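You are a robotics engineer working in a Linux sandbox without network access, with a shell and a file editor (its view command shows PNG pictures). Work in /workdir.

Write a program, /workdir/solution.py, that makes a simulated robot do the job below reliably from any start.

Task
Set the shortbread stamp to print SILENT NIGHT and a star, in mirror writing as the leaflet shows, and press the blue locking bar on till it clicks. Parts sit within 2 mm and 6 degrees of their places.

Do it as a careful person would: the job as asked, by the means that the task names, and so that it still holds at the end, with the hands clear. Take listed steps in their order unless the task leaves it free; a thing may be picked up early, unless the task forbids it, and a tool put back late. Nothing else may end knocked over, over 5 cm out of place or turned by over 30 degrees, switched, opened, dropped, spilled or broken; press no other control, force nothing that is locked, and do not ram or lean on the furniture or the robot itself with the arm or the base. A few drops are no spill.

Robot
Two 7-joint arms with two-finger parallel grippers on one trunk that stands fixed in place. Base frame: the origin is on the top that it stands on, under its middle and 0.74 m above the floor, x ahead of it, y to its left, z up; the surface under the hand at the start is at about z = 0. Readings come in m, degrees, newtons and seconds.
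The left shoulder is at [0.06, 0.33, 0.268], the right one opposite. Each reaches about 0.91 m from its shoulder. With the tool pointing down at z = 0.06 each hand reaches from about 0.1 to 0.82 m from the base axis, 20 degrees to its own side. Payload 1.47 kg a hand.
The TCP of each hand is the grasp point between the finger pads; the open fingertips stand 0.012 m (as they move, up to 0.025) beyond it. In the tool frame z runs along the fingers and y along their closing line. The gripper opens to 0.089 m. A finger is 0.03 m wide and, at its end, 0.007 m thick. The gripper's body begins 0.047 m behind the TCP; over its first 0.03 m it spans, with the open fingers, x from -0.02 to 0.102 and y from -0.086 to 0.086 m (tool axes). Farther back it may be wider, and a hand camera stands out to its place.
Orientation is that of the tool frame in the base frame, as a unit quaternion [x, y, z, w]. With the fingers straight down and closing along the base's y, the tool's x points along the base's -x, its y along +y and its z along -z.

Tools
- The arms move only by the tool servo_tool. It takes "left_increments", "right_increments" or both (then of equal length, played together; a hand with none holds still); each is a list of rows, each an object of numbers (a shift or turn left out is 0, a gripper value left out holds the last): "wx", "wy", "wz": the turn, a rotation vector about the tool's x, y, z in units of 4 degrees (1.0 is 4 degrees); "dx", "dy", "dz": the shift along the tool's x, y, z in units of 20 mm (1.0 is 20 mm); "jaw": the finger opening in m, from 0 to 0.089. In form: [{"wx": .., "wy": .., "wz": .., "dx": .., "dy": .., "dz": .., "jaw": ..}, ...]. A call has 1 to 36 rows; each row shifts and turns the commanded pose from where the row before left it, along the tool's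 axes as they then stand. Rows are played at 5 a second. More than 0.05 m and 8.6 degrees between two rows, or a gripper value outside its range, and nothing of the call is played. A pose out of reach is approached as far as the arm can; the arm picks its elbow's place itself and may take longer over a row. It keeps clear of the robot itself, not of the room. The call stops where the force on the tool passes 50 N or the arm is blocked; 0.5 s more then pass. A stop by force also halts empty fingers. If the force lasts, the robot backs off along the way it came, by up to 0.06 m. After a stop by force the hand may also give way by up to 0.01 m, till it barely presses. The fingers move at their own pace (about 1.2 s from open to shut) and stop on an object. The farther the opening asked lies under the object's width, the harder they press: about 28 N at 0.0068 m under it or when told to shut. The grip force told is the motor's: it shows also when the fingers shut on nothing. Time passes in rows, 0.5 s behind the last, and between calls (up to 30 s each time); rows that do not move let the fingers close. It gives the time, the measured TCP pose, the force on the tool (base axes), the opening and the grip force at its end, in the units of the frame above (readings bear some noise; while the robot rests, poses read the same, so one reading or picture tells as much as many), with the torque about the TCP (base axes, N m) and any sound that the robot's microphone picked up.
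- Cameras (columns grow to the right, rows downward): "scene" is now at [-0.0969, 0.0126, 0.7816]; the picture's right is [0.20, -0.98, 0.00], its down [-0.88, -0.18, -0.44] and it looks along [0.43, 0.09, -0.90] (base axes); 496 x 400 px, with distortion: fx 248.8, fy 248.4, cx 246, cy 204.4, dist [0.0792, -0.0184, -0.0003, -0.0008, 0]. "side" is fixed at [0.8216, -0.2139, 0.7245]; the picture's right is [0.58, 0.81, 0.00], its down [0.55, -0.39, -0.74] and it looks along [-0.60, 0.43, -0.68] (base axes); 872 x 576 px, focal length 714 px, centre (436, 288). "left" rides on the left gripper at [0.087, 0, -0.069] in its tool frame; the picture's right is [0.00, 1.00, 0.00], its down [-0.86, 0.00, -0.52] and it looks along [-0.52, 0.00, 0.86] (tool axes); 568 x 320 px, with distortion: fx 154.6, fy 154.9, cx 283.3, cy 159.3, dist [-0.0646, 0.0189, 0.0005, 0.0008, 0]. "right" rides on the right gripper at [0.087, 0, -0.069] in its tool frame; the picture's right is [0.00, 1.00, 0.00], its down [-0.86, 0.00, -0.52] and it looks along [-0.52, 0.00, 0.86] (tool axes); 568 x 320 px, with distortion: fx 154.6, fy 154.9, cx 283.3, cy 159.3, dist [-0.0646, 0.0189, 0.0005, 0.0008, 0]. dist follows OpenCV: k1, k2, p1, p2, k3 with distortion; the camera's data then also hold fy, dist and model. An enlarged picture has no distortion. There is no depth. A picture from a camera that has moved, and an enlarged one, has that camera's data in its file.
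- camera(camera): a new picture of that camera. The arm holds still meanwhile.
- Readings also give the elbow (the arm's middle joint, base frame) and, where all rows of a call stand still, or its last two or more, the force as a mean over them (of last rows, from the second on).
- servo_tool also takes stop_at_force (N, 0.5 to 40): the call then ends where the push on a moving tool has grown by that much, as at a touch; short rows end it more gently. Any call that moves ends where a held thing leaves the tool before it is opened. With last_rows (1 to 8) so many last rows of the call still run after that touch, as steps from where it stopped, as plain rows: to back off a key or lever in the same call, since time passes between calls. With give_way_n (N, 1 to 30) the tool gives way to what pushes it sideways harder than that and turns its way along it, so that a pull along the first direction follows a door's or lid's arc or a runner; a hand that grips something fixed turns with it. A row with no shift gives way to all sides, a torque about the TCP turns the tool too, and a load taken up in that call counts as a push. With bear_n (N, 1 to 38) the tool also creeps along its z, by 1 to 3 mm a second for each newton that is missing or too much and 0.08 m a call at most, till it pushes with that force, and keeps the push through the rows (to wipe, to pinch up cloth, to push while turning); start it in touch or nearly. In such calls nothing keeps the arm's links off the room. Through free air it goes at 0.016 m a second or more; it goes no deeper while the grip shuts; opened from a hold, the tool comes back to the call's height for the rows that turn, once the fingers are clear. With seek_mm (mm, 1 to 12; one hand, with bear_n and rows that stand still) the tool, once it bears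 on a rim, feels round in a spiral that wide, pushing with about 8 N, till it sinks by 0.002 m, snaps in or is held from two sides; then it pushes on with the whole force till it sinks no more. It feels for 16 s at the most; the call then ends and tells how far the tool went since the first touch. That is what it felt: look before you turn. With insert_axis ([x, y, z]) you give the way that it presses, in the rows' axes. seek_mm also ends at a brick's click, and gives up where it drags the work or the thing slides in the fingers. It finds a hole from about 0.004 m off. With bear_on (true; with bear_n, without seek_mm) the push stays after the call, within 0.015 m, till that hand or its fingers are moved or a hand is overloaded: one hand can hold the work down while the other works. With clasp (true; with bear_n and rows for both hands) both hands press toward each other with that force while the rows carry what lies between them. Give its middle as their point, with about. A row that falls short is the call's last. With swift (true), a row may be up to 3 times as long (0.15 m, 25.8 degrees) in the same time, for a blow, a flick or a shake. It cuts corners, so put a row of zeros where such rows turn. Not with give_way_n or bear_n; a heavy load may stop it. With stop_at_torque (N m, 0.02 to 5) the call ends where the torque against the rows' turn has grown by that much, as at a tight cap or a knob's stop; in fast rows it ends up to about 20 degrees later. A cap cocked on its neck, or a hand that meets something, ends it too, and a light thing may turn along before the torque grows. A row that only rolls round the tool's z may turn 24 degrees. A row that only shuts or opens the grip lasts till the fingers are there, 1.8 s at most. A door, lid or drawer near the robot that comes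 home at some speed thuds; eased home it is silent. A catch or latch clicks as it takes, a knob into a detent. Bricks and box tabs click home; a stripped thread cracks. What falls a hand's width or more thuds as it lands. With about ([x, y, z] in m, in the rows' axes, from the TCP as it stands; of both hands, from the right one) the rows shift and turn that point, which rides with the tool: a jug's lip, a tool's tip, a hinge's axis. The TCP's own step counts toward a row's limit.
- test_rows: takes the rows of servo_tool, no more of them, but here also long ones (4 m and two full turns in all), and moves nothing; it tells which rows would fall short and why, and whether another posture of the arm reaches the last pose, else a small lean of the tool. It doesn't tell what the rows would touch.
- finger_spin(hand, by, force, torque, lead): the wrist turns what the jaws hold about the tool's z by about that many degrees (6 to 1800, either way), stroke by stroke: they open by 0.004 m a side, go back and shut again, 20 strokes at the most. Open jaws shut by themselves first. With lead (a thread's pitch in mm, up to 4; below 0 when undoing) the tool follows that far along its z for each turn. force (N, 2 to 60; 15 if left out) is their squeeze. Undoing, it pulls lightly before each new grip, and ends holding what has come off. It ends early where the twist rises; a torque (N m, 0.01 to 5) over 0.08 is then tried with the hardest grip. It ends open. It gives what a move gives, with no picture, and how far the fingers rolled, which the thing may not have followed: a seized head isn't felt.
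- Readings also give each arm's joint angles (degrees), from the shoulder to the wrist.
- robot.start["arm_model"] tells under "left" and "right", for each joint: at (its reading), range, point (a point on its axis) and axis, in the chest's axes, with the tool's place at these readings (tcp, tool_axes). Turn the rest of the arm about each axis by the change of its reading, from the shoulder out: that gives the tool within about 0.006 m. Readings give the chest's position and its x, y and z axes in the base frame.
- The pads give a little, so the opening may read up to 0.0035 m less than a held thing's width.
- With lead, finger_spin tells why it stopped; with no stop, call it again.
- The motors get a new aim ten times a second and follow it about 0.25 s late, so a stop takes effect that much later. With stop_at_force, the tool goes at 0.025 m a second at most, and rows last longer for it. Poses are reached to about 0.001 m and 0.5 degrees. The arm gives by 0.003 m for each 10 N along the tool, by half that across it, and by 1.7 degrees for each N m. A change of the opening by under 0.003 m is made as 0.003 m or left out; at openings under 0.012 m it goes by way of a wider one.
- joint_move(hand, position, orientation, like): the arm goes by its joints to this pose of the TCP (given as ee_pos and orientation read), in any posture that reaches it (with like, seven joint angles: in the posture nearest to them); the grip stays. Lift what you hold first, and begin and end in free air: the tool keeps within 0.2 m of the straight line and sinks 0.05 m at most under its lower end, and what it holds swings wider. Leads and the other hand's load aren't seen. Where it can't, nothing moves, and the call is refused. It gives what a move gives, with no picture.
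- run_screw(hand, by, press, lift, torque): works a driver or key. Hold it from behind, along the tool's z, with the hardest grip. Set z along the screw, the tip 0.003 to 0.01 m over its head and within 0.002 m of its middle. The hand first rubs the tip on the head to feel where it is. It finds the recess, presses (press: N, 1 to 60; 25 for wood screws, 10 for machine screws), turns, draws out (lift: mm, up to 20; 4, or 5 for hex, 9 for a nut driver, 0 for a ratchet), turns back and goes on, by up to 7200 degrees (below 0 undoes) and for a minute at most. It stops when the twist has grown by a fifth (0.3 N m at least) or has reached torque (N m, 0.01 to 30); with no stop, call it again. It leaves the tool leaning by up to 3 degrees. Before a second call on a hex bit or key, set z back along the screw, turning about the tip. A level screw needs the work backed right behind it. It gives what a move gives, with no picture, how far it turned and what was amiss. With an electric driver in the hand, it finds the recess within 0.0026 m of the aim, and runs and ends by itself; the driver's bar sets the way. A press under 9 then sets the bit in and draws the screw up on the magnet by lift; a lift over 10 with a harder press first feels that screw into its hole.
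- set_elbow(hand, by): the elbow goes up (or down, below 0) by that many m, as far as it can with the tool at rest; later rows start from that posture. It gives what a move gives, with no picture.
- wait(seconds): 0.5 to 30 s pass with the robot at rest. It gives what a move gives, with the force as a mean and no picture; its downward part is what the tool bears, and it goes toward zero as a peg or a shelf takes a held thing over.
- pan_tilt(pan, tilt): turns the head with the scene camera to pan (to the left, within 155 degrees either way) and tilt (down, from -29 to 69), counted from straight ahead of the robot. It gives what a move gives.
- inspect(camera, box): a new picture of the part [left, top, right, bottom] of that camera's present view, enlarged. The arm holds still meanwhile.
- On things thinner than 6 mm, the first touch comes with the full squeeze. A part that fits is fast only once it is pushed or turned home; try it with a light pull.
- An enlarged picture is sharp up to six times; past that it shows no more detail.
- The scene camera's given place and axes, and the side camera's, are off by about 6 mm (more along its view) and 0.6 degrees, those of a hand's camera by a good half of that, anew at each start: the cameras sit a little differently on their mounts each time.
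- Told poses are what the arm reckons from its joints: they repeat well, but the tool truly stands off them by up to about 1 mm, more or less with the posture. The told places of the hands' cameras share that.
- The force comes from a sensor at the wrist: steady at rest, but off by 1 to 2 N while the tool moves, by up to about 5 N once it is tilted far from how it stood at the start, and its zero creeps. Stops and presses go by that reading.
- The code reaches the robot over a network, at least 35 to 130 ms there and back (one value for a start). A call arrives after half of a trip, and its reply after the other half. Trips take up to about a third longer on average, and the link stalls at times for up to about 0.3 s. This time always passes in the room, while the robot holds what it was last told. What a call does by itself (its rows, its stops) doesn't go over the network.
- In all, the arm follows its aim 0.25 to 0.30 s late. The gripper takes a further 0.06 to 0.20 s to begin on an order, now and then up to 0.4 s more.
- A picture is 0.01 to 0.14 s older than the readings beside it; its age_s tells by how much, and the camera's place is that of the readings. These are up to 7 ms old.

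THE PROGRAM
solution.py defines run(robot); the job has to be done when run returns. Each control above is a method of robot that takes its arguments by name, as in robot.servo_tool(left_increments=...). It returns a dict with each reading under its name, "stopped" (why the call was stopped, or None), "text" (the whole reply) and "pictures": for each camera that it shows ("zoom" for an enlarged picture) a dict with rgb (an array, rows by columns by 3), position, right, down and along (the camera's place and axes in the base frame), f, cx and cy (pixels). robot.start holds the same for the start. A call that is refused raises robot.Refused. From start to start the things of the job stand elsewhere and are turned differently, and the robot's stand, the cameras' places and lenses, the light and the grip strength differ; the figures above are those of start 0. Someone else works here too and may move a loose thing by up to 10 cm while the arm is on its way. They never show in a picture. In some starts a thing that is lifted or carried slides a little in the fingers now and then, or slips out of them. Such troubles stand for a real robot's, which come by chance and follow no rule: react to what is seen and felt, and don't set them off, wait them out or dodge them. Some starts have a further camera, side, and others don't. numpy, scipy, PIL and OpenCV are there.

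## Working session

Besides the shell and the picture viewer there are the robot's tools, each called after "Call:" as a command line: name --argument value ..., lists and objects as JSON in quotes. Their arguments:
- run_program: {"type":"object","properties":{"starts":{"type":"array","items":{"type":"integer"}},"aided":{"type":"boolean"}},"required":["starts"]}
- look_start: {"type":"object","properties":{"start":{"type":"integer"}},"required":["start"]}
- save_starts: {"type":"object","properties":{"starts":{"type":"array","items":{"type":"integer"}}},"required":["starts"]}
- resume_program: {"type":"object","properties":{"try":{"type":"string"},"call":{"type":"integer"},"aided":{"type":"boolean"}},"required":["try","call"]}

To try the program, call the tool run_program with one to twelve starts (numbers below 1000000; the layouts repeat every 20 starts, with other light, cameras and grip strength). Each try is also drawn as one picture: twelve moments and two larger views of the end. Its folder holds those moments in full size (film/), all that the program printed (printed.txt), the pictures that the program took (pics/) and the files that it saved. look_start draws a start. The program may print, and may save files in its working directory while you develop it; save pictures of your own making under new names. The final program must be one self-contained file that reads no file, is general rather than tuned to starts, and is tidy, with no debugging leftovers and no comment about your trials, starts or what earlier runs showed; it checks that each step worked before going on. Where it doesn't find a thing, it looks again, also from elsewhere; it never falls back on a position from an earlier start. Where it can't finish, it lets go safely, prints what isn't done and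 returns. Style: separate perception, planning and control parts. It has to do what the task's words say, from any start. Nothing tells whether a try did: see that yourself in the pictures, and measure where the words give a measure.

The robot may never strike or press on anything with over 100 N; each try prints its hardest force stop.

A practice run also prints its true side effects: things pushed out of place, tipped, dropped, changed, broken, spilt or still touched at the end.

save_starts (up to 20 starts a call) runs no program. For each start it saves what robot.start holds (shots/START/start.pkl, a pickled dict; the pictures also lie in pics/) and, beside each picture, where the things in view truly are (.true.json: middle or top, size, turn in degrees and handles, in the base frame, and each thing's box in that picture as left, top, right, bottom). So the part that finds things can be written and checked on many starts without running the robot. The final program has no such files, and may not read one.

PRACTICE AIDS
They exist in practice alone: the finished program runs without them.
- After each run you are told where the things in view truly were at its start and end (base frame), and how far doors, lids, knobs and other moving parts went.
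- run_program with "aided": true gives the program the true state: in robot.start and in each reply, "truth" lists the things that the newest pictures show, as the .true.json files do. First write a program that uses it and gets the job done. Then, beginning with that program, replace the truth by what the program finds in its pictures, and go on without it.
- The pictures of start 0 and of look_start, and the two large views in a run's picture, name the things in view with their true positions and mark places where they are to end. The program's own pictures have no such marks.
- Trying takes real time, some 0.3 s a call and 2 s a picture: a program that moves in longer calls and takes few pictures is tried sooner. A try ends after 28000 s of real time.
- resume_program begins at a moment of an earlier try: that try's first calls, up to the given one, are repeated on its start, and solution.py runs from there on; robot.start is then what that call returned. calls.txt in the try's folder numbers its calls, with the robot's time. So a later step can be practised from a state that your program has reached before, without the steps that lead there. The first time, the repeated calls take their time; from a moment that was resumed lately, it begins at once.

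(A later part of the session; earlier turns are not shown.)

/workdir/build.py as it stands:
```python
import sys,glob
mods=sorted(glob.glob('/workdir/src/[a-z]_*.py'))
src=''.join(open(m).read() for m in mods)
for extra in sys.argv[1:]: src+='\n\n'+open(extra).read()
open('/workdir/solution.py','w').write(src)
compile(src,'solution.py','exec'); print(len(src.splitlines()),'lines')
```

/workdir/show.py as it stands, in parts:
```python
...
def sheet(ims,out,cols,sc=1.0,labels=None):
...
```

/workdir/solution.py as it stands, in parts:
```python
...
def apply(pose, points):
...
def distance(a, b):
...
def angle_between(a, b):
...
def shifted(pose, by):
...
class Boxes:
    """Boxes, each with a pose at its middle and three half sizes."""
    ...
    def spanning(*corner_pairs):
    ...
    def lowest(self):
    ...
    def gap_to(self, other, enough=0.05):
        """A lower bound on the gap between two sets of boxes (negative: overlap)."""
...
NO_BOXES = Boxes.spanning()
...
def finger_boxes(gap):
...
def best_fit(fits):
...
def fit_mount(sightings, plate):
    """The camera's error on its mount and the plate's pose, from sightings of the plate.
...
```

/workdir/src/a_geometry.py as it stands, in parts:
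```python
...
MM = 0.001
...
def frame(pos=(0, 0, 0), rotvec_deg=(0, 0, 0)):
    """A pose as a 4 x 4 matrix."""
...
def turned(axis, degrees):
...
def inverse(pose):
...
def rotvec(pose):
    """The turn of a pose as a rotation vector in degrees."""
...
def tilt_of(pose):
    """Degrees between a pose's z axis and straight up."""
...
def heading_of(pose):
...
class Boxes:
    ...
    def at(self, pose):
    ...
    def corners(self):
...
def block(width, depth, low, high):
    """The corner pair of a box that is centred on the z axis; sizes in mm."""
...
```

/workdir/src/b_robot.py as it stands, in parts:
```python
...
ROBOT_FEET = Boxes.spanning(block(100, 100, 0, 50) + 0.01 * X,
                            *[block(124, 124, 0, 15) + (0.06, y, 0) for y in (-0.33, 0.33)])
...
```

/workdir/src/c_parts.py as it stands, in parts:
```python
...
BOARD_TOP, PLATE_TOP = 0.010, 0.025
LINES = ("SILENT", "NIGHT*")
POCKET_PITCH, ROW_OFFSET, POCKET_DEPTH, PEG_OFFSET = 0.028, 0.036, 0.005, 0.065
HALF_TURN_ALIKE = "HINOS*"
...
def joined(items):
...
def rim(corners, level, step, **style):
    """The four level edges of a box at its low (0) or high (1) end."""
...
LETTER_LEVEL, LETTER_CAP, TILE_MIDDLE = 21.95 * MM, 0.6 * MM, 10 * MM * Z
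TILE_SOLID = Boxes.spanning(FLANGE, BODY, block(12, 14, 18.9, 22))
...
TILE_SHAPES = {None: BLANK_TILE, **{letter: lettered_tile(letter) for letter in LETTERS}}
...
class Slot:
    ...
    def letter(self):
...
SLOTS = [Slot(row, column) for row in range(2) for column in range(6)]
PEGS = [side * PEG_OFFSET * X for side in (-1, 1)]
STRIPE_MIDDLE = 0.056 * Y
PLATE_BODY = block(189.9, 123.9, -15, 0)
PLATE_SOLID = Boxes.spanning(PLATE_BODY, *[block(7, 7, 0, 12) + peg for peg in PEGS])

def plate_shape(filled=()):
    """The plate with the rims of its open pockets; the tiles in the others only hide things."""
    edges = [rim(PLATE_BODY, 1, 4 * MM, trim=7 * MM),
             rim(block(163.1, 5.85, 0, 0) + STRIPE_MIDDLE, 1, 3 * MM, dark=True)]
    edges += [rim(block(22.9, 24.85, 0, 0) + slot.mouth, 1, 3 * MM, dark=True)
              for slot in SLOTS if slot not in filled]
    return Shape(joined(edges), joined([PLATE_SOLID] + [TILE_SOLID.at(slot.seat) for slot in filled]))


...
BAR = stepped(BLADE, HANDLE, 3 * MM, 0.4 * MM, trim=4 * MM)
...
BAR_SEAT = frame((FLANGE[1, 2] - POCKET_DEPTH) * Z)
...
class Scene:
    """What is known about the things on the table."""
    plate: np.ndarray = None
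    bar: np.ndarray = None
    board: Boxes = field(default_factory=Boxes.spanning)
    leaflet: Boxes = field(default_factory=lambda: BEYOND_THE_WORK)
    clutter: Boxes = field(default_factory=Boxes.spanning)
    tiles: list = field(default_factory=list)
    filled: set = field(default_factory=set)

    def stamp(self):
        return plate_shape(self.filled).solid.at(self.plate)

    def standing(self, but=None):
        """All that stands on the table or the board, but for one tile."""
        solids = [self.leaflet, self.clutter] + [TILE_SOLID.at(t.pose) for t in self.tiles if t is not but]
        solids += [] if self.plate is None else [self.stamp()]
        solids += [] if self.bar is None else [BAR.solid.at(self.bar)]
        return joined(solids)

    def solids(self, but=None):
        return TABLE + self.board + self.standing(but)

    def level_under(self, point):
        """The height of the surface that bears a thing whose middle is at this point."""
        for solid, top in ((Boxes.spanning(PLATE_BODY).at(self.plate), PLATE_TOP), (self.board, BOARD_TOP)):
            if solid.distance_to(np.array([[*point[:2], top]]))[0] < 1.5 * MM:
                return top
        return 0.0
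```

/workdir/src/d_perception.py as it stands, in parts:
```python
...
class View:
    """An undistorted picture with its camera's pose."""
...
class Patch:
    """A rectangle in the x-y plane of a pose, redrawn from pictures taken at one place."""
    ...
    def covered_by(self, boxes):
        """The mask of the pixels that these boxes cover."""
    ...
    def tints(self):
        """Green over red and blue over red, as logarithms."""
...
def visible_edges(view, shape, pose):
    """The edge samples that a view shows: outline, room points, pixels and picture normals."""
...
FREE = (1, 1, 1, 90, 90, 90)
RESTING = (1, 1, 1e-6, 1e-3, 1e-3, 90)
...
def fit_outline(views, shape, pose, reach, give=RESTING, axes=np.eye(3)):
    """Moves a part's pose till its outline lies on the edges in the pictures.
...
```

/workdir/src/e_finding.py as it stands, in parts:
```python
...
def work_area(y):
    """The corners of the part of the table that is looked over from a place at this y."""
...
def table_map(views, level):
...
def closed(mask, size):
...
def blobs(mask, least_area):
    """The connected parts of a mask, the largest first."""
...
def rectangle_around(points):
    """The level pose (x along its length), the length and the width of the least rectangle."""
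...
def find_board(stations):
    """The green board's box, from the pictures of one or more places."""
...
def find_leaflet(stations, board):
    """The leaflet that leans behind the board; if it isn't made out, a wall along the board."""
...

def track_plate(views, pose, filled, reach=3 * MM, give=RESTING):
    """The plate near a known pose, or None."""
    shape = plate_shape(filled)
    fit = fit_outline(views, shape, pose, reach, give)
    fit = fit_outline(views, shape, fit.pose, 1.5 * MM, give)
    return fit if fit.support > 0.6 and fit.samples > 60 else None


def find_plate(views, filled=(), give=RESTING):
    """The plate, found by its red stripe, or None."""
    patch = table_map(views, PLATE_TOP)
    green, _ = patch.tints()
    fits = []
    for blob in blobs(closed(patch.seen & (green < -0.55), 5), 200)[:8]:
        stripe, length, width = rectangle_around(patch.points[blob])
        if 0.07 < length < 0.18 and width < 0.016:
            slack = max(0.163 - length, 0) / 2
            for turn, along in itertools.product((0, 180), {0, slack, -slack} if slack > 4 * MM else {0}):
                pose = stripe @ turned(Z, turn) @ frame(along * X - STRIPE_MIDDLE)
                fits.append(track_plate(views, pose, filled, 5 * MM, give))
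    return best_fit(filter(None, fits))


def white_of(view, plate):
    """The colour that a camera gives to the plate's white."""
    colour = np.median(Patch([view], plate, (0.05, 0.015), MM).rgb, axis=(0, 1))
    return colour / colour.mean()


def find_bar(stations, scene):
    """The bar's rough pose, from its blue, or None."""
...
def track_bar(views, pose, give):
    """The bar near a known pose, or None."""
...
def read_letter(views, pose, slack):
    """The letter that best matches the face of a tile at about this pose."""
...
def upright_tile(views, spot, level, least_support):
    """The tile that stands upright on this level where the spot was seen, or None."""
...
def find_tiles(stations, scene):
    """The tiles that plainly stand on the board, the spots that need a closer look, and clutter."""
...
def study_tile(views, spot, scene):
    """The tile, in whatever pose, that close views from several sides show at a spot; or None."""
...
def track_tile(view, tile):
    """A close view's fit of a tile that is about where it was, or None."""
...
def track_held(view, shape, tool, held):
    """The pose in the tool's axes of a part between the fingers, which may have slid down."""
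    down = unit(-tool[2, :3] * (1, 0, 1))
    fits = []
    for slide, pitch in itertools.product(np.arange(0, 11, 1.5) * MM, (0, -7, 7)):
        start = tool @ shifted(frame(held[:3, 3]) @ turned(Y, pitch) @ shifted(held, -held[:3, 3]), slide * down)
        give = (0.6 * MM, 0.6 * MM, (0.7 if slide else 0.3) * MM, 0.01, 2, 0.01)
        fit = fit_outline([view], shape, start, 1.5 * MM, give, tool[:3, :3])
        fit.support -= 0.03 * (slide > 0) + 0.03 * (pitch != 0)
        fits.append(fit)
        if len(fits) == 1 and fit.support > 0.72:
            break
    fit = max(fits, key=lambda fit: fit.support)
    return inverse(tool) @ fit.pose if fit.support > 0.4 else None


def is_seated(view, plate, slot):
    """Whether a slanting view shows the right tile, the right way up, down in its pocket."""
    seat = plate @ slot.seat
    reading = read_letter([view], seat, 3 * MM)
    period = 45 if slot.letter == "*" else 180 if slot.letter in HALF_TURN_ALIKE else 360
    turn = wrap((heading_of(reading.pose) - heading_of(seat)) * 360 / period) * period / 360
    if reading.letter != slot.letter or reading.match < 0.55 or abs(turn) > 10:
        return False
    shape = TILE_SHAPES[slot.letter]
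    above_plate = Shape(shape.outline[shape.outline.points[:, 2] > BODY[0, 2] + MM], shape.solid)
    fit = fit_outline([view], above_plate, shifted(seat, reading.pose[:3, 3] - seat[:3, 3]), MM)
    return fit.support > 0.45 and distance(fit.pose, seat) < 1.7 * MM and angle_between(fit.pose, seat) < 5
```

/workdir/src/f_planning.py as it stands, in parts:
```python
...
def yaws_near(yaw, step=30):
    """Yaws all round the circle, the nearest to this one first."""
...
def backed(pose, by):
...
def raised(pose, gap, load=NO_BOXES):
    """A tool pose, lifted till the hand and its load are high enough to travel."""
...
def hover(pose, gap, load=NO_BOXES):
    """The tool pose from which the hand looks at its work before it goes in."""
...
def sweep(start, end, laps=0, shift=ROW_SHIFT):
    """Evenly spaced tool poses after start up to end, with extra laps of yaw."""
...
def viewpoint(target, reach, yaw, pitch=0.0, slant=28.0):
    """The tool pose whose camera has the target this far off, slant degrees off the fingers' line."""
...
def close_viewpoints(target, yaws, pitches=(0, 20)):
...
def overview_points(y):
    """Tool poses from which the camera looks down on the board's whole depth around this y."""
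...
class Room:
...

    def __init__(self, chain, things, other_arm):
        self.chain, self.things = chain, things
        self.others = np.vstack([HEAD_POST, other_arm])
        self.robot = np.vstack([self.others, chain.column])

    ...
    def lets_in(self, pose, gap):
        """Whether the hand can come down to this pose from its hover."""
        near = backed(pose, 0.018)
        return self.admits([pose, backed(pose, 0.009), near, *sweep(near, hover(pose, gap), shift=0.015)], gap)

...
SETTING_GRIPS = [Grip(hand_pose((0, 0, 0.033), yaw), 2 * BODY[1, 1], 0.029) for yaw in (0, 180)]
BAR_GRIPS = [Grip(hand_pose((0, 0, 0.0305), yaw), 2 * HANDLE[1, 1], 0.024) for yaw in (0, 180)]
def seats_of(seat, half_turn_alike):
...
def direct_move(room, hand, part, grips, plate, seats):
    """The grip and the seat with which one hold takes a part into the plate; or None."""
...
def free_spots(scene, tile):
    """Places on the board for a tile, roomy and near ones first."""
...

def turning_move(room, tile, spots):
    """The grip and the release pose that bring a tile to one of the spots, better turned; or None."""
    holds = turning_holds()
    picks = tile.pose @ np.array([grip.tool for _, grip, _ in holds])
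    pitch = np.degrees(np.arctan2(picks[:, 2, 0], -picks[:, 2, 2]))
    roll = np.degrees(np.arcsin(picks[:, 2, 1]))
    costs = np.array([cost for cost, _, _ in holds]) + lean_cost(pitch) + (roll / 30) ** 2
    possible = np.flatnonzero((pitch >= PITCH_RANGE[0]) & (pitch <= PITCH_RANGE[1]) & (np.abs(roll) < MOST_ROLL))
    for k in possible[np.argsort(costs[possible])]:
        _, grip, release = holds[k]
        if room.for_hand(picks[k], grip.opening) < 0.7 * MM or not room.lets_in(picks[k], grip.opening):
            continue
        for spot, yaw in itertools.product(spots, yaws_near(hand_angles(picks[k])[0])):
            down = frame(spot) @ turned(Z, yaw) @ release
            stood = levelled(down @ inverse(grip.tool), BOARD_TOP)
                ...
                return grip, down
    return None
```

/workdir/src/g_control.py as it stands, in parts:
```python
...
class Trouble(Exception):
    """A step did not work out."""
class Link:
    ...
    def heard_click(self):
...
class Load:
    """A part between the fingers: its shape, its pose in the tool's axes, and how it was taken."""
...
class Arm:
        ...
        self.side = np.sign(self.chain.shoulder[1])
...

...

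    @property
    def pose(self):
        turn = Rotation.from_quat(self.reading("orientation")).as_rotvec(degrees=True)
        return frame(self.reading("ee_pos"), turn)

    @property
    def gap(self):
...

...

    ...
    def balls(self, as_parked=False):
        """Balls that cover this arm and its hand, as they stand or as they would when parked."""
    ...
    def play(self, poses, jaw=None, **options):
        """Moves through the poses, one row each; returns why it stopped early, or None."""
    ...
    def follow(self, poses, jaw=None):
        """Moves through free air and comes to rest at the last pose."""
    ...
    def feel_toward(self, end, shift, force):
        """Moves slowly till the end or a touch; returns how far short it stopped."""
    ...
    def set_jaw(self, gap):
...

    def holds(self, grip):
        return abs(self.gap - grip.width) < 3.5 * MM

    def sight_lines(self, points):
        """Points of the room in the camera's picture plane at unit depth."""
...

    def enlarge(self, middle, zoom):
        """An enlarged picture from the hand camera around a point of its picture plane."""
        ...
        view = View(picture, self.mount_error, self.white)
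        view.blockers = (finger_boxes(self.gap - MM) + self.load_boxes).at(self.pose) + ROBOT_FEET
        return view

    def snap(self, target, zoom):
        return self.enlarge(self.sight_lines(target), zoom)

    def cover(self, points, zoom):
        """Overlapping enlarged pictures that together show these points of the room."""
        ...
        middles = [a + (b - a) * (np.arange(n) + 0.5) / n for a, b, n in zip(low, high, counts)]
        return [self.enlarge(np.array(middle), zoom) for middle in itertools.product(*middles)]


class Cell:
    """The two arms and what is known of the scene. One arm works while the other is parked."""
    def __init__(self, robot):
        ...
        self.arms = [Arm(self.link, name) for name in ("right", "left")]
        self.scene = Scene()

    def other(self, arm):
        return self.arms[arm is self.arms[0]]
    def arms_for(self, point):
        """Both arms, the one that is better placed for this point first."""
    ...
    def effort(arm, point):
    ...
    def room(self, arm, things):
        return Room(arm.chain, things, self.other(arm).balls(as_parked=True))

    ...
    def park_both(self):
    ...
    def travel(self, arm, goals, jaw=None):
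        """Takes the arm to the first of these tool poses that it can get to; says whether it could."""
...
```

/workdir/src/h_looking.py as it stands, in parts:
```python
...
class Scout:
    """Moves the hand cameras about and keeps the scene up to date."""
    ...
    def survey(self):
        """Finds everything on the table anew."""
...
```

```bash
cd /workdir && cat > dev.py <<'EOF'
import pickle,glob,time,sys,os
from show import sheet
def load(*extra):
    for n in sorted(glob.glob('/workdir/src/[a-z]_*.py'))+list(extra): exec(compile(open(n).read(),n,'exec'),globals())
    np.set_printoptions(precision=3,suppress=True,linewidth=200)
def draw(view,shape,pose,sc=1,im=None,col=(255,0,0)):
    if im is None: im=cv2.resize(np.clip(view.rgb,0,255).astype('u1'),None,fx=sc,fy=sc,interpolation=cv2.INTER_CUBIC)
    _,_,px,_=visible_edges(view,shape,pose)
    for p in (px+0.5)*sc-0.5: cv2.circle(im,(int(p[0]*16),int(p[1]*16)),12,col,-1,cv2.LINE_AA,4)
    return im
def read(run):
    d=glob.glob(f'/workdir/runs/{run}*')[0] if not os.path.isdir(run) else run
    f=open(d+'/rec.pk','rb'); start=pickle.load(f); calls=[]
    while True:
        try: calls.append(pickle.load(f))
        except Exception: return start,calls
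class Diverged(BaseException): pass
class Replay:
    class Refused(Exception): pass
    def __init__(s,run,strict=False): s.start,s.calls=read(run); s.k=0; s.strict=strict
    def __getattr__(s,name):
        def call(**a):
            if s.k>=len(s.calls): raise Diverged('end')
            n,b,r=s.calls[s.k]
            if n!=name or (set(a)!=set(b)): raise Diverged(f'{s.k}: {name} vs {n}')
            s.k+=1
            if isinstance(r,str): raise s.Refused(r)
            return r
        return call
def zooms(calls): return [(k,a['camera'],r['pictures']['zoom']) for k,(n,a,r) in enumerate(calls) if n=='inspect']
def rel(A,B): D=inverse(A)@B; return np.r_[D[:3,3]*1e3,rotvec(D)]
EOF
cat > t.py <<'EOF'
import dev; dev.load(); from dev import *
ims=[];lab=[]
for run in ('010_start0','010_start17','010_start9'):
    st,calls=read(run); Zs=zooms(calls)
    for k,c,p in Zs[-4:]:
        v=View(p); f=find_plate([v],(),FREE); patch=table_map([v],PLATE_TOP); g,_=patch.tints()
        print(run,k,c,f and (round(f.support,2),f.samples,f.pose[:3,3]),[tuple(np.round(rectangle_around(patch.points[b])[1:],3)) for b in blobs(closed(patch.seen&(g<-0.55),5),200)[:4]])
        ims.append(draw(v,plate_shape(),f.pose) if f else p['rgb']); lab.append(k)
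sheet(ims,'pics/m.png',4,0.7,lab)
EOF
python3 t.py
```

```text
010_start0 12 right (0.64, 581, array([0.237, 0.163, 0.021])) [(np.float64(0.161), np.float64(0.005))]
010_start0 15 right (0.98, 588, array([0.232, 0.163, 0.021])) [(np.float64(0.171), np.float64(0.005))]
010_start0 22 right (0.98, 575, array([0.231, 0.162, 0.02 ])) [(np.float64(0.169), np.float64(0.005))]
010_start0 25 right (0.64, 410, array([0.303, 0.2  , 0.021])) [(np.float64(0.073), np.float64(0.005))]
010_start17 18 right (0.81, 560, array([0.274, 0.001, 0.028])) [(np.float64(0.123), np.float64(0.004))]
010_start17 21 right (0.97, 588, array([ 0.253, -0.005,  0.027])) [(np.float64(0.173), np.float64(0.004))]
010_start17 24 right (0.98, 546, array([0.257, 0.002, 0.029])) [(np.float64(0.143), np.float64(0.005))]
010_start17 27 right (0.78, 588, array([0.278, 0.008, 0.027])) [(np.float64(0.112), np.float64(0.005))]
010_start9 46 left (0.98, 561, array([ 0.218, -0.071,  0.026])) [(np.float64(0.174), np.float64(0.004))]
010_start9 49 left (0.97, 583, array([ 0.224, -0.069,  0.025])) [(np.float64(0.173), np.float64(0.004))]
010_start9 52 left (0.97, 568, array([ 0.225, -0.076,  0.026])) [(np.float64(0.161), np.float64(0.005))]
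010_start9 55 left (0.6, 584, array([ 0.227, -0.074,  0.025])) [(np.float64(0.131), np.float64(0.005))]
```

View /workdir/pics/m.png

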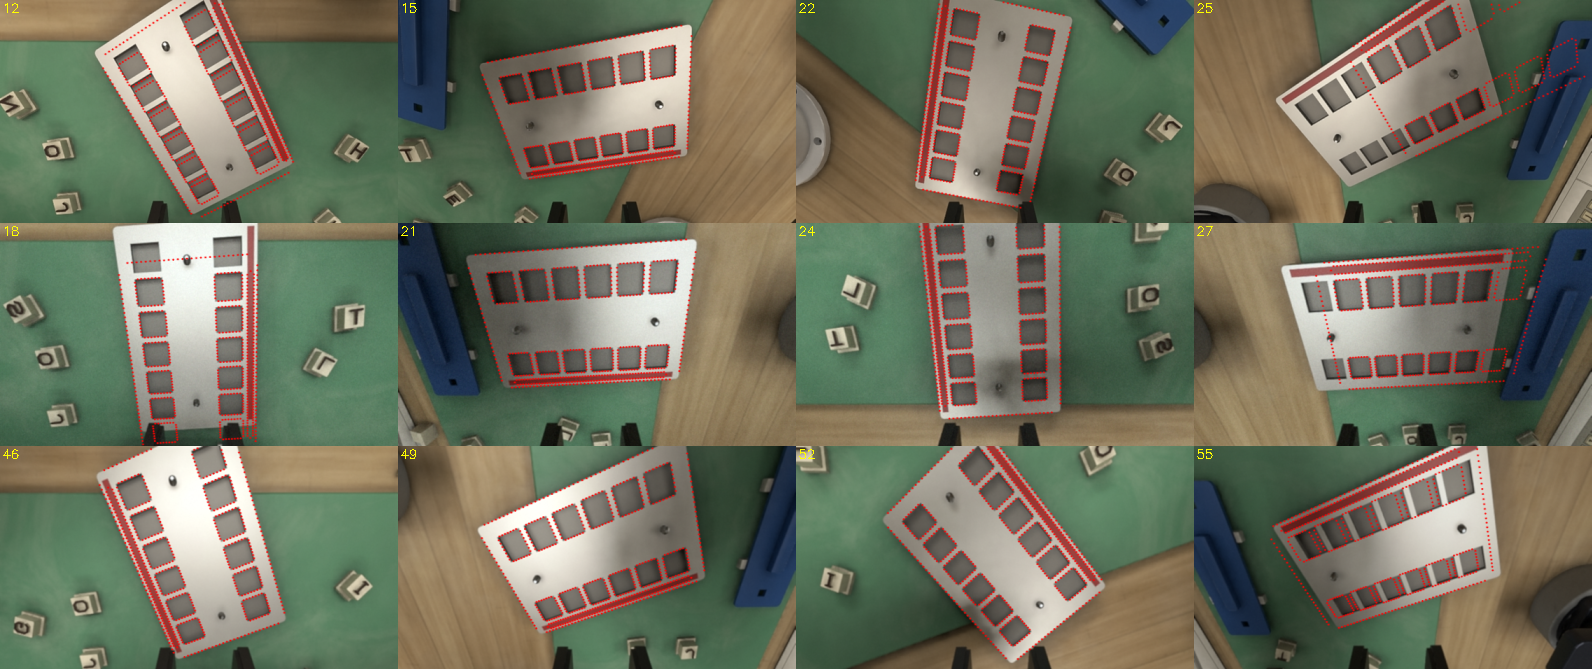

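```bash
cd /workdir && cat > t.py <<'EOF'
import dev; dev.load(); from dev import *
ims=[]
for run,kk in (('010_start0',15),('010_start17',21),('010_start9',49)):
    st,calls=read(run)
    p=calls[kk][2]['pictures']['zoom']; v=View(p); f=find_plate([v],(),FREE)
    P=Patch([v],f.pose@frame(STRIPE_MIDDLE),(0.1,0.008),0.25*MM); g,_=P.tints(); row=g[28:37].mean(0); print((np.flatnonzero(row<-0.4)[[0,-1]]-400)/4, row.min(), row[40:-40].max())
EOF
python3 t.py
```

```text
[-87.75  88.  ] -1.0596547 -0.065666676
[-87.    87.75] -1.0374684 -0.010941505
[-87.5  87.5] -0.98710227 -0.055800173
```

```bash
cd /workdir && python3 - <<'EOF'
p='/workdir/src/c_parts.py'; s=open(p).read()
s=s.replace("STRIPE_MIDDLE = 0.056 * Y","STRIPE, STRIPE_MIDDLE = block(173.9, 5.85, 0, 0), 0.056 * Y")
s=s.replace("rim(block(163.1, 5.85, 0, 0) + STRIPE_MIDDLE","rim(STRIPE + STRIPE_MIDDLE")
open(p,'w').write(s)
p='/workdir/src/e_finding.py'; s=open(p).read()
a=s.index("def find_plate("); b=s.index("def white_of")
s=s[:a]+'''def find_plate(views, filled=(), give=RESTING):
    """The plate, found by its red stripe, of which a part may be hidden or in glare; or None."""
    patch, shape, fits = table_map(views, PLATE_TOP), plate_shape(filled), []
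    for blob in blobs(closed(patch.seen & (patch.tints()[0] < -0.5), 5), 150):
        stripe, length, width = rectangle_around(patch.points[blob])
        if 0.05 < length < 0.19 and width < 0.016:
            steps = int(np.ceil(max(STRIPE[1, 0] - length / 2, MM) / (7 * MM)))
            for turn, step in itertools.product((0, 180), range(-steps, steps + 1)):
                pose = stripe @ turned(Z, turn) @ frame(7 * MM * step * X - STRIPE_MIDDLE)
                fits.append(fit_outline(views, shape, pose, 4 * MM, give))
    return track_plate(views, max(fits, key=lambda fit: fit.support).pose, filled, give) if fits else None


'''+s[b:]
s=s.replace('''def track_plate(views, pose, filled, reach=3 * MM, give=RESTING):''','''def track_plate(views, pose, filled, give=RESTING):''')
s=s.replace("fit = fit_outline(views, shape, pose, reach, give)\n    fit = fit_outline(views, shape, fit.pose, 1.5 * MM, give)\n    return fit if fit.support > 0.6 and","fit = fit_outline(views, shape, pose, 3 * MM, give)\n    fit = fit_outline(views, shape, fit.pose, 1.5 * MM, give)\n    return fit if fit.support > 0.7 and")
open(p,'w').write(s)
EOF
cat > t.py <<'EOF'
import dev; dev.load(); from dev import *
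for run in ('010_start0','010_start17','010_start9'):
    st,calls=read(run); Zs=zooms(calls)
    for k,c,p in Zs[-4:]:
        t=time.time(); v=View(p); f=find_plate([v],(),FREE)
        print(run,k,c,f and (round(f.support,2),f.samples,f.pose[:3,3]),round(time.time()-t,1))
r=Replay('010_start5'); cell=Cell(r); sc=Scout(cell); cell.park_both()
ST=[]; o=sc.overview
sc.overview=lambda a:(ST.append(o(a)),ST[-1])[1]
sc.survey(); s=cell.scene
for a in cell.arms: print(a.mount_error[:3,3]*1e3,rotvec(a.mount_error),a.white)
print(s.plate[:3,3],heading_of(s.plate),'bar',s.bar[:3,3],rotvec(s.bar),'board',s.board.poses[0,:3,3],s.board.halves,'leaf',s.leaflet.corners()[:,0].min(),s.leaflet.halves)
for t in s.tiles: print(t.letter,t.middle,round(heading_of(t.pose)),round(tilt_of(t.pose)))
print(s.clutter.poses[:,:3,3],s.clutter.halves)
ims=[]
for V in ST:
    P=table_map(V,0.022); im=np.clip(P.rgb*P.seen[...,None],0,255).astype('u1')
    for B,c in ((s.leaflet,(255,0,0)),(s.board,(255,255,0)),(s.clutter,(255,0,255)),(ROBOT_FEET,(0,0,255)),(joined([TILE_SOLID.at(t.pose) for t in s.tiles]),(0,255,255))):
        cs=cv2.findContours(P.covered_by(B).astype('u1'),cv2.RETR_LIST,cv2.CHAIN_APPROX_NONE)[0]; cv2.drawContours(im,cs,-1,c,1)
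    ims.append(im.transpose(1,0,2)[::-1,::-1]); print(len(V))
sheet(ims,'pics/m.png',1,1)
print([(n,round(r['time_s'],1)) for n,a,r in r.calls if n=='servo_tool'])
EOF
python3 t.py
```

```text
010_start0 12 right (0.99, 574, array([0.231, 0.159, 0.021])) 0.3
010_start0 15 right (0.98, 594, array([0.232, 0.163, 0.021])) 0.2
010_start0 22 right (0.98, 580, array([0.231, 0.162, 0.02 ])) 0.3
010_start0 25 right (0.98, 573, array([0.23 , 0.159, 0.021])) 0.3
010_start17 18 right (0.96, 571, array([ 0.246, -0.001,  0.029])) 0.3
010_start17 21 right (0.97, 594, array([ 0.253, -0.005,  0.027])) 0.2
010_start17 24 right (0.98, 549, array([0.257, 0.002, 0.029])) 0.3
010_start17 27 right (0.97, 594, array([0.25 , 0.006, 0.027])) 0.4
010_start9 46 left (0.98, 567, array([ 0.218, -0.071,  0.026])) 0.3
010_start9 49 left (0.97, 589, array([ 0.224, -0.069,  0.025])) 0.2
010_start9 52 left (0.97, 571, array([ 0.225, -0.076,  0.026])) 0.3
010_start9 55 left (0.98, 583, array([ 0.22 , -0.076,  0.024])) 0.2Traceback (most recent call last):
  File "/workdir/t.py", line 10, in <module>
    sc.survey(); s=cell.scene
    ~~~~~~~~~^^
  File "/workdir/src/h_looking.py", line 58, in survey
    self.calibrate(arm)
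    ~~~~~~~~~~~~~~^^^^^
  File "/workdir/src/h_looking.py", line 27, in calibrate
    if self.cell.travel(arm, goals):
       ~~~~~~~~~~~~~~~~^^^^^^^^^^^^
  File "/workdir/src/g_control.py", line 219, in travel
    return self._go(arm, goals, jaw)
           ~~~~~~~~^^^^^^^^^^^^^^^^^
  File "/workdir/src/g_control.py", line 205, in _go
    arm.follow(path, jaw)
    ~~~~~~~~~~^^^^^^^^^^^
  File "/workdir/src/g_control.py", line 125, in follow
    raise Trouble(f"the {self.name} arm did not get through: {stopped or 'it fell short'}")
dev.Trouble: the right arm did not get through: it fell short
```

View /workdir/pics/m.png

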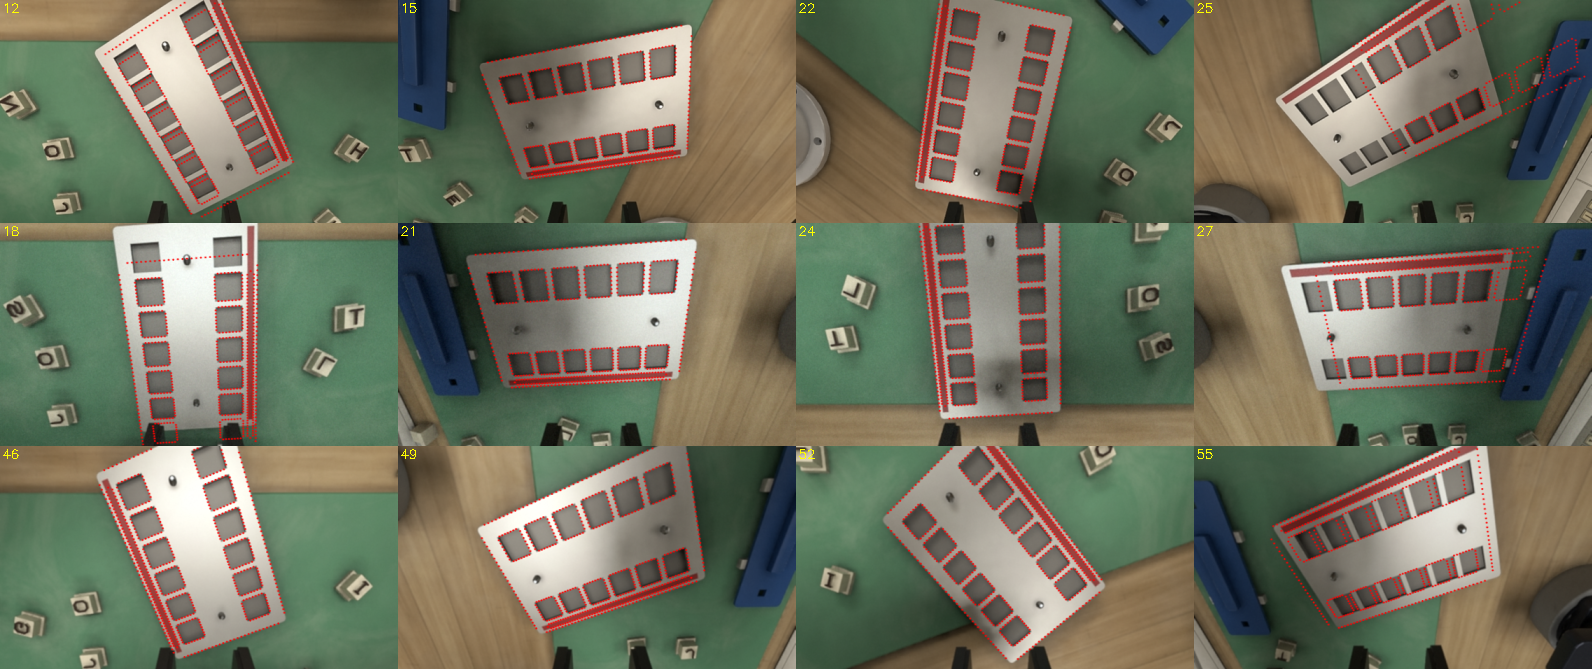

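```bash
cd /workdir && cat > src/h_looking.py <<'EOF'


# =============================================================================
# Control: looking round
# =============================================================================

class Scout:
    """Moves the hand cameras about and keeps the scene up to date."""

    def __init__(self, cell):
        self.cell, self.scene = cell, cell.scene
        self.side_steps = itertools.cycle((0.2, 0.26, 0.14))

    def survey(self):
        """Finds everything on the table anew, each time from other places."""
        scene, aside, stations = self.scene, next(self.side_steps), []
        for arm in sorted(self.cell.arms, key=lambda arm: arm.parked):
            if scene.plate is None:
                self.search_plate(arm)
            if not arm.calibrated:
                self.calibrate(arm)
            stations.append(self.overview(arm, aside))
        board = find_board(stations)
        plate = best_fit(filter(None, (find_plate(views, scene.filled) for views in stations)))
        if board is None or plate is None:
            scene.plate = None
            raise Trouble("the board or the plate was not found")
        scene.board, scene.leaflet, scene.plate = board, find_leaflet(stations, board), plate.pose
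        scene.bar = find_bar(stations, scene)
        if scene.filled:
            self.review()
        scene.tiles, doubtful, scene.clutter = find_tiles(stations, scene)
        for spot in sorted(doubtful, key=lambda spot: self.cell.effort(arm, spot)):
            self.examine(spot)

    def search_plate(self, arm):
        for y in (0.0, 0.2 * arm.side, -0.2 * arm.side):
            if self.cell.travel(arm, overview_points(y)):
                fit = find_plate(arm.cover(work_area(y), 2.2), self.scene.filled)
                if fit:
                    self.scene.plate = fit.pose
                    return
        raise Trouble("the stamp plate was not found")

    def calibrate(self, arm):
        """Learns how the hand camera sits and which colour cast it has, from four views of the plate."""
        middle, sightings = self.scene.plate[:3, 3], []
        for yaw, pitch in ((-90, 0), (180, 20), (90, -5), (0, 15)):
            goals = [viewpoint(middle, 0.24, yaw * arm.side + turn, pitch, 15) for turn in (0, 20, -20, 40, -40)]
            if self.cell.travel(arm, goals):
                view = arm.snap(middle, 2.2)
                fit = find_plate([view], self.scene.filled, FREE)
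                if fit:
                    sightings.append((view.told, inverse(view.pose) @ fit.pose))
                    white = white_of(view, fit.pose)
        if len(sightings) >= 3:
            error, plate, spread = fit_mount(sightings, self.scene.plate)
            if spread < 0.8 * MM:
                arm.mount_error, arm.white, arm.calibrated, self.scene.plate = error, white, True, plate
                return
        self.scene.plate = None
        raise Trouble(f"the {arm.name} camera could not be set by the plate")

    def overview(self, arm, aside):
        """Pictures of this arm's half of the board, from one place."""
        middle = self.scene.board.poses[0] if len(self.scene.board.poses) else self.scene.plate
        y = middle[1, 3] + aside * arm.side
        if not self.cell.travel(arm, overview_points(y)):
            raise Trouble(f"the {arm.name} arm found no place to look from")
        return arm.cover(work_area(y), 3.6)

    def visit(self, point, goals):
        """The arm that has gone to one of these viewpoints of a point, or None."""
        return next((arm for arm in self.cell.arms_for(point) if self.cell.travel(arm, goals(arm))), None)

    def examine(self, spot):
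        """Takes close looks at a spot and adds the tile that is there to the scene."""
        scene = self.scene
        arm = self.visit(spot, lambda arm: close_viewpoints(spot, yaws_near(arm.yaw)))
        tile = None
        if arm:
            views = [arm.snap(spot, 5, scene.board)]
            tile = upright_tile(views, spot, scene.level_under(spot), 0.75)
        if arm and tile is None:
            aside = [arm.yaw + turn for turn in (100, -100, 130, -130, 70, -70, 180)]
            if self.cell.travel(arm, close_viewpoints(spot, aside)):
                views.append(arm.snap(spot, 5, scene.board))
            tile = study_tile(views, spot, scene)
        if tile is None:
            scene.clutter += Boxes.spanning(block(24, 24, -12, 12) + spot)
        elif all(distance(tile.pose, other.pose) > 0.012 for other in scene.tiles):
            scene.tiles.append(tile)

    def review(self):
        """Keeps as filled only the slots whose tiles are seen to sit right, from one side or the other."""
        scene, seated, sides = self.scene, set(), [90, -90]
        while sides and not seated >= scene.filled:
            middle, side = scene.plate[:3, 3], heading_of(scene.plate) + sides.pop()
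            arm = self.visit(middle, lambda arm: (viewpoint(middle, 0.23, side + turn, -5, 22)
                                                  for turn in (0, 20, -20, 40, -40)))
            if arm:
                views = arm.cover(Boxes.spanning(block(180, 110, 0, 17)).at(scene.plate).corners(), 3.6)
                fit = track_plate(views, scene.plate, scene.filled) or find_plate(views, scene.filled)
                if fit is None:
                    raise Trouble("the plate is not where it was")
                scene.plate = fit.pose
                seated |= {slot for slot in scene.filled - seated if is_seated(views, scene.plate, slot)}
        scene.filled = seated
EOF
cat > src/i_handling.py <<'EOF'


# =============================================================================
# Control: taking, setting down and pressing
# =============================================================================

SEATED_WITHIN = 1.7 * MM
SEARCH_RADII = np.array([0.7, 1.2, 1.8, 2.4]) * MM
PRESS_FORCES = (12, 17, 22, 27, 32)


class Handler:
    """Works the tiles and the bar with the fingers."""

    def __init__(self, cell):
        self.cell, self.scene = cell, cell.scene

    def hover_over(self, arm, pose, opening):
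        if not self.cell.travel(arm, [hover(pose, opening, arm.load_boxes)], None if arm.load else opening):
            self.cell.avoided.append(pose)
            raise Trouble(f"the {arm.name} arm found no way to its work")

    def take_tile(self, arm, tile, grip):
        """Looks at a tile once more and picks it up; False if the grip must be planned again."""
        self.hover_over(arm, tile.pose @ grip.tool, grip.opening)
        fit = track_tile(arm.snap(tile.middle, 5, self.scene.board), tile)
        if fit is None:
            raise Trouble("a tile is not where it was")
        planned, tile.pose = tile.pose, fit.pose
        if not self.still_fits(arm, planned, tile.pose, grip, self.scene.solids(but=tile)):
            return False
        self.grasp(arm, TILE_SHAPES[tile.letter], tile.pose, grip)
        self.scene.tiles.remove(tile)
        return True

    def take_bar(self, arm, grip):
        """Looks at the bar once more and picks it up; False if the grip must be planned again."""
        planned = self.scene.bar
        self.hover_over(arm, planned @ grip.tool, grip.opening)
        fit = track_bar([arm.snap(planned[:3, 3], 1.6)], planned, (1, 1, 1.5 * MM, 2, 2, 90))
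        if fit is None:
            raise Trouble("the bar is not where it was")
        self.scene.bar = fit.pose
        if not self.still_fits(arm, planned, fit.pose, grip, self.scene.solids(but=fit.pose)):
            return False
        self.grasp(arm, BAR, fit.pose, grip)
        self.scene.bar = None
        return True

    def still_fits(self, arm, planned, found, grip, things):
        return (distance(planned, found) < 4 * MM and angle_between(planned, found) < 8
                and self.cell.room(arm, things).lets_in(found @ grip.tool, grip.opening))

    def grasp(self, arm, shape, part, grip):
        pose = part @ grip.tool
        arm.move(backed(pose, 0.018))
        if arm.feel_toward(pose, 5 * MM, 5) < 2.5 * MM:
            arm.set_jaw(0)
            if abs(arm.gap - grip.width) < 3 * MM:
                held = inverse(grip.tool)
                held[[0, 2], 3] = (inverse(arm.pose) @ part)[[0, 2], 3]
                arm.load = Load(shape, held, grip, pose)
                arm.move(raised(pose, arm.gap, arm.load_boxes))
                return
            arm.set_jaw(grip.opening)
        self.cell.avoided.append(pose)
        raise Trouble("the fingers did not get hold of the part")

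    def release(self, arm):
        opening, arm.load = arm.load.grip.opening, None
        arm.set_jaw(opening)
        self.withdraw(arm)

    @staticmethod
    def withdraw(arm):
        """Draws the hand out along the fingers and up to travel height."""
        if distance(raised(arm.aim, arm.gap, arm.load_boxes), arm.aim) > 2 * MM:
            out = backed(arm.aim, 0.018)
            arm.follow(sweep(arm.aim, out, shift=0.009) + sweep(out, hover(arm.aim, arm.gap, arm.load_boxes), shift=0.02))

    def put_down(self, arm, pose):
        """Lowers the load to this tool pose, or till it touches, and lets it go."""
        self.hover_over(arm, pose, arm.load.grip.opening)
        arm.move(backed(pose, 0.018))
        arm.feel_toward(shifted(pose, -MM * Z), 2.5 * MM, 3)
        self.release(arm)

    def insert(self, arm, seat, depth, zoom):
        """Brings the load over its seat in the plate, measures both there, and feels it in."""
        scene, load = self.scene, arm.load
        self.hover_over(arm, scene.plate @ seat @ inverse(load.held), load.grip.opening)
        for _ in range(3):
            if not arm.holding:
                raise Trouble("the part has slipped out of the fingers")
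            held = track_held(arm.snap_load(zoom), load.shape, arm.pose, load.held)
            load.held = load.held if held is None else held
            fit = track_plate([arm.snap(apply(scene.plate, 0.6 * seat[:3, 3]), 2.2)], scene.plate, scene.filled)
            if fit is None:
                raise Trouble("the plate is not where it was")
            scene.plate = fit.pose
            goal = scene.plate @ seat @ inverse(load.held)
            if self.feel_in(arm, goal, depth):
                return
            self.withdraw(arm)
        raise Trouble("the part would not go into its place")

    @staticmethod
    def feel_in(arm, goal, depth):
        """Lowers the load gently; if it lands on a rim, circles under a light push till it drops in."""
        def is_down():
            return arm.pose[2, 3] - goal[2, 3] < SEATED_WITHIN

        for height in (8 * MM, 2.5 * MM):
            arm.move(shifted(goal, (depth + height) * Z), shift=8 * MM)
        arm.feel_toward(shifted(goal, -1.5 * MM * Z), MM, 2)
        for radius in SEARCH_RADII:
            if is_down() or not arm.holding:
                break
            centre = shifted(goal, (arm.pose[2, 3] - goal[2, 3]) * Z)
            angles = np.linspace(0, 2 * np.pi, 11) + radius / MM * 3
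            ring = [shifted(centre, radius * np.array([np.cos(a), np.sin(a), 0])) for a in angles]
            arm.play([centre, *ring, centre, centre], bear_n=2.5)
        return arm.holding and is_down()

    def set_tile(self, arm, slot, seat):
        self.insert(arm, seat, POCKET_DEPTH, 6)
        self.scene.filled.add(slot)
        self.release(arm)
        view = arm.snap(apply(self.scene.plate, 0.7 * slot.mouth), 2.8)
        fit = track_plate([view], self.scene.plate, self.scene.filled)
        self.scene.plate = fit.pose if fit else self.scene.plate
        if not is_seated([view], self.scene.plate, slot):
            raise Trouble(f"tile {slot.letter} is not seen to sit in its pocket")

    def press_bar(self, arm, seat):
        """Sets the bar on its pegs and presses, harder and harder, till it clicks."""
        self.insert(arm, seat, PEG_HEIGHT, 1.5)
        for force in PRESS_FORCES:
            arm.play([arm.aim] * 12, bear_n=force)
            if self.cell.link.heard_click():
                self.scene.locked = True
                self.release(arm)
                return
        raise Trouble("the bar did not click")

    def recover(self):
        """Brings the hands clear, and puts a part that is still held back where it was taken."""
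        for arm in self.cell.arms:
            if not arm.holding:
                arm.load = None
            self.withdraw(arm)
            if arm.load:
                self.put_down(arm, arm.load.origin)

    def let_go(self):
        """Sets a part that is still held down on whatever is under it, and parks the arms."""
        for arm in self.cell.arms:
            if arm.holding:
                arm.feel_toward(shifted(arm.aim, -arm.load_boxes.at(arm.aim).lowest() * Z), 5 * MM, 3)
                self.release(arm)
            arm.load = None
            self.withdraw(arm)
        self.cell.park_both()
EOF
cat > src/j_job.py <<'EOF'


# =============================================================================
# The job
# =============================================================================

MOST_FRUITLESS_ROUNDS, MOST_STEPS_A_ROUND = 7, 50


class Job:
    """Sets the top row, then the bottom row, then locks the bar; after any trouble it looks round anew."""

    def __init__(self, robot):
        self.cell = Cell(robot)
        self.scene, self.scout, self.handler = self.cell.scene, Scout(self.cell), Handler(self.cell)

    def run(self):
        most_filled = fruitless = 0
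        while not self.scene.locked and fruitless < MOST_FRUITLESS_ROUNDS:
            try:
                self.handler.recover()
                self.scout.survey()
                self.work()
            except Trouble as trouble:
                print(f"Trouble: {trouble}.")
                fruitless = 0 if len(self.scene.filled) > most_filled else fruitless + 1
                most_filled = max(most_filled, len(self.scene.filled))
        try:
            self.handler.let_go()
        except Trouble as trouble:
            print(f"The arms are not parked: {trouble}.")
        self.report()

    def report(self):
        if self.scene.locked:
            print("The stamp is set and its bar has clicked home.")
        else:
            letters = " ".join(slot.letter for slot in self.scene.open_slots()) or "none"
            print(f"Not done: the bar is not locked. Tiles that are not set: {letters}.")

    def work(self):
        for _ in range(MOST_STEPS_A_ROUND):
            slots = self.scene.open_slots()
            row = [slot for slot in slots if slot.row == slots[0].row]
            if not ((self.set_a_tile(row) or self.turn_a_tile(row)) if slots else self.lock_the_bar()):
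                self.cell.avoided.clear()
                raise Trouble(f"no way was found to set {' '.join(s.letter for s in row) or 'the bar'}")
            if self.scene.locked:
                return
        raise Trouble("the work is not getting on")

    def by_effort(self, tiles):
        """Every pairing of an arm and a tile, the handiest first."""
        return sorted(itertools.product(self.cell.arms, tiles), key=lambda pair: self.cell.effort(pair[0], pair[1].middle))

    def set_a_tile(self, row):
        """Takes one standing tile straight to its slot in this row, if any can go that way."""
        scene = self.scene
        for arm, tile in self.by_effort([tile for tile in scene.tiles if tile.upright]):
            room = self.cell.room(arm, scene.solids(but=tile))
            for slot in row:
                if slot.letter == tile.letter and scene.is_clear(slot, but=tile):
                    seats = seats_of(slot.seat, slot.letter in HALF_TURN_ALIKE)
                    move = direct_move(room, arm.aim, tile.pose, SETTING_GRIPS, scene.plate, seats)
                    if move:
                        if self.handler.take_tile(arm, tile, move[0]):
                            self.handler.set_tile(arm, slot, move[1])
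                        return True
        return False

    def turn_a_tile(self, row):
        """Stands up, turns or shifts one tile so that this row can go on."""
        for tiles in tiles_to_turn(self.scene, row):
            for arm, tile in self.by_effort(tiles):
                room = self.cell.room(arm, self.scene.solids(but=tile))
                move = turning_move(room, tile, free_spots(self.scene, tile))
                if move:
                    grip, down = move
                    if self.handler.take_tile(arm, tile, grip):
                        self.handler.put_down(arm, down)
                        self.scout.examine(apply(down @ inverse(grip.tool), TILE_MIDDLE))
                    return True
        return False

    def lock_the_bar(self):
        scene = self.scene
        self.scout.review()
        if scene.open_slots() or scene.bar is None:
            raise Trouble("a tile does not sit right" if scene.open_slots() else "the bar was not found")
        for arm in self.cell.arms_for(scene.bar[:3, 3]):
            room = self.cell.room(arm, scene.solids(but=scene.bar))
            move = direct_move(room, arm.aim, scene.bar, BAR_GRIPS, scene.plate, seats_of(BAR_SEAT, True))
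            if move:
                if self.handler.take_bar(arm, move[0]):
                    self.handler.press_bar(arm, move[1])
                return True
        return False


def run(robot):
    Job(robot).run()
EOF
python3 - <<'EOF'
def sub(p,*pairs):
    p='/workdir/src/'+p; s=open(p).read()
    for a,b in zip(pairs[::2],pairs[1::2]):
        assert s.count(a)==1,(p,a,s.count(a)); s=s.replace(a,b)
    open(p,'w').write(s)
sub('c_parts.py',
"POCKET_PITCH, ROW_OFFSET, POCKET_DEPTH, PEG_OFFSET = 0.028, 0.036, 0.005, 0.065","POCKET_PITCH, ROW_OFFSET, POCKET_DEPTH = 0.028, 0.036, 0.005\nPEG_OFFSET, PEG_HEIGHT = 0.065, 0.012",
"block(7, 7, 0, 12)","block(7, 7, 0, PEG_HEIGHT / MM)",
"    filled: set = field(default_factory=set)\n",'''    filled: set = field(default_factory=set)
    locked: bool = False

    def open_slots(self):
        return [slot for slot in SLOTS if slot not in self.filled]

    def is_clear(self, slot, but):
        """Whether no other loose tile lies in the way of this slot."""
        shaft = Boxes.spanning(block(24, 26, 0, 45)).at(self.plate @ slot.seat)
        return all(shaft.gap_to(TILE_SOLID.at(tile.pose)) > 0 for tile in self.tiles if tile is not but)
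''',
"but for one tile.","but for one tile or the bar.",
"solids += [] if self.bar is None else [BAR.solid.at(self.bar)]","solids += [] if self.bar is None or self.bar is but else [BAR.solid.at(self.bar)]")
sub('e_finding.py',
'''def is_seated(view, plate, slot):
    """Whether a slanting view shows the right tile, the right way up, down in its pocket."""
    seat = plate @ slot.seat
    reading = read_letter([view], seat, 3 * MM)''','''def is_seated(views, plate, slot):
    """Whether slanting views show the right tile, the right way up, down in its pocket."""
    seat = plate @ slot.seat
    reading = read_letter(views, seat, 3 * MM)''',
"fit_outline([view], above_plate,","fit_outline(views, above_plate,",
"(0.7 if slide else 0.3) * MM, 0.01, 2, 0.01)","(0.7 if slide else 0.3) * MM, 0.2, 2, 0.3)")
sub('f_planning.py',
'''    def __init__(self, chain, things, other_arm):
        self.chain, self.things = chain, things''','''    def __init__(self, chain, things, other_arm, avoided=()):
        self.chain, self.things, self.avoided = chain, things, avoided''',
'''        near = backed(pose, 0.018)
''','''        if any(distance(pose, other) < 5 * MM and angle_between(pose, other) < 10 for other in self.avoided):
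            return False
        near = backed(pose, 0.018)
''',
'''def turning_move(room''','''def tiles_to_turn(scene, row):
    """Groups of tiles whose turning may let this row go on, the most promising group first.

    Spare letters stay where they are, so a tile that can't be read is taken only for want of a letter.
    """
    letters = [slot.letter for slot in row]
    known = [tile.letter for tile in scene.tiles]
    lacking = any(letters.count(letter) > known.count(letter) for letter in letters)
    needed = [tile for tile in scene.tiles if tile.letter in [slot.letter for slot in scene.open_slots()]]
    unread = [tile for tile in scene.tiles if tile.letter is None]
    wanted = [tile for tile in needed if tile.letter in letters] + unread * lacking
    on_plate = [tile for tile in needed + unread if scene.level_under(tile.middle) == PLATE_TOP]
    beside = [tile for tile in needed + unread if tile not in wanted
              and any(distance(tile.pose, other.pose) < 0.05 for other in wanted)]
    return on_plate, [t for t in wanted if not t.upright], [t for t in wanted if t.upright], beside


def turning_move(room''')
sub('g_control.py',
'''    @property
    def load_boxes(self):''','''    @property
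    def holding(self):
        return self.load is not None and self.gap > 5 * MM

    @property
    def load_boxes(self):''',
'''    def holds(self, grip):
        return abs(self.gap - grip.width) < 3.5 * MM

''','',
'''    def enlarge(self, middle, zoom):''','''    def enlarge(self, middle, zoom, blockers):''',
"view.blockers = (finger_boxes(self.gap - MM) + self.load_boxes).at(self.pose) + ROBOT_FEET","view.blockers = finger_boxes(self.gap - MM).at(self.pose) + blockers",
'''    def snap(self, target, zoom):
        return self.enlarge(self.sight_lines(target), zoom)
''','''    def snap(self, target, zoom, blockers=NO_BOXES):
        return self.enlarge(self.sight_lines(target), zoom, blockers + self.load_boxes.at(self.pose))

    def snap_load(self, zoom):
        return self.enlarge(self.sight_lines(apply(self.pose @ self.load.held, TILE_MIDDLE)), zoom, NO_BOXES)
''',
"self.enlarge(np.array(middle), zoom)","self.enlarge(np.array(middle), zoom, ROBOT_FEET)",
"        self.scene = Scene()\n","        self.scene = Scene()\n        self.avoided = []\n",
"self.other(arm).balls(as_parked=True))","self.other(arm).balls(as_parked=True), self.avoided)")
sub('h_looking.py',
'''        scene, aside, stations = self.scene, next(self.side_steps), []
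''','''        scene, aside, stations = self.scene, next(self.side_steps), []
        if not any(arm.parked for arm in self.cell.arms):
            self.cell.park_both()
''')
EOF
cat > sub.py <<'EOF'
def sub(p,*pairs):
    import glob
    p=glob.glob('/workdir/src/'+p+'*')[0]; s=open(p).read()
    for a,b in zip(pairs[::2],pairs[1::2]):
        assert s.count(a)==1,(p,a,s.count(a)); s=s.replace(a,b)
    open(p,'w').write(s)
EOF
cat > rec.py <<'EOF'
import pickle, time, traceback
np.set_printoptions(precision=3, suppress=True, linewidth=200)
class Recorder:
    def __init__(s, robot):
        s._r = robot; s.start = robot.start; s.Refused = robot.Refused
        s._f = open('rec.pk', 'wb'); pickle.dump(dict(robot.start), s._f)
    def __getattr__(s, name):
        def call(**a):
            try: r = getattr(s._r, name)(**a)
            except s.Refused as e:
                pickle.dump((name, a, str(e)), s._f); raise
            pickle.dump((name, a, dict(r)), s._f); s._f.flush(); return r
        return call
_plain_run = run
def run(robot):
    t = time.time(); rec = Recorder(robot)
    try: _plain_run(rec)
    except Exception: print(traceback.format_exc()[-600:])
    print('wall %.0f cpu %.0f' % (time.time() - t, time.process_time()))
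EOF
python3 build.py rec.py; python3 -m pyflakes solution.py 2>/dev/null | head
```

```text
1998 lines
```

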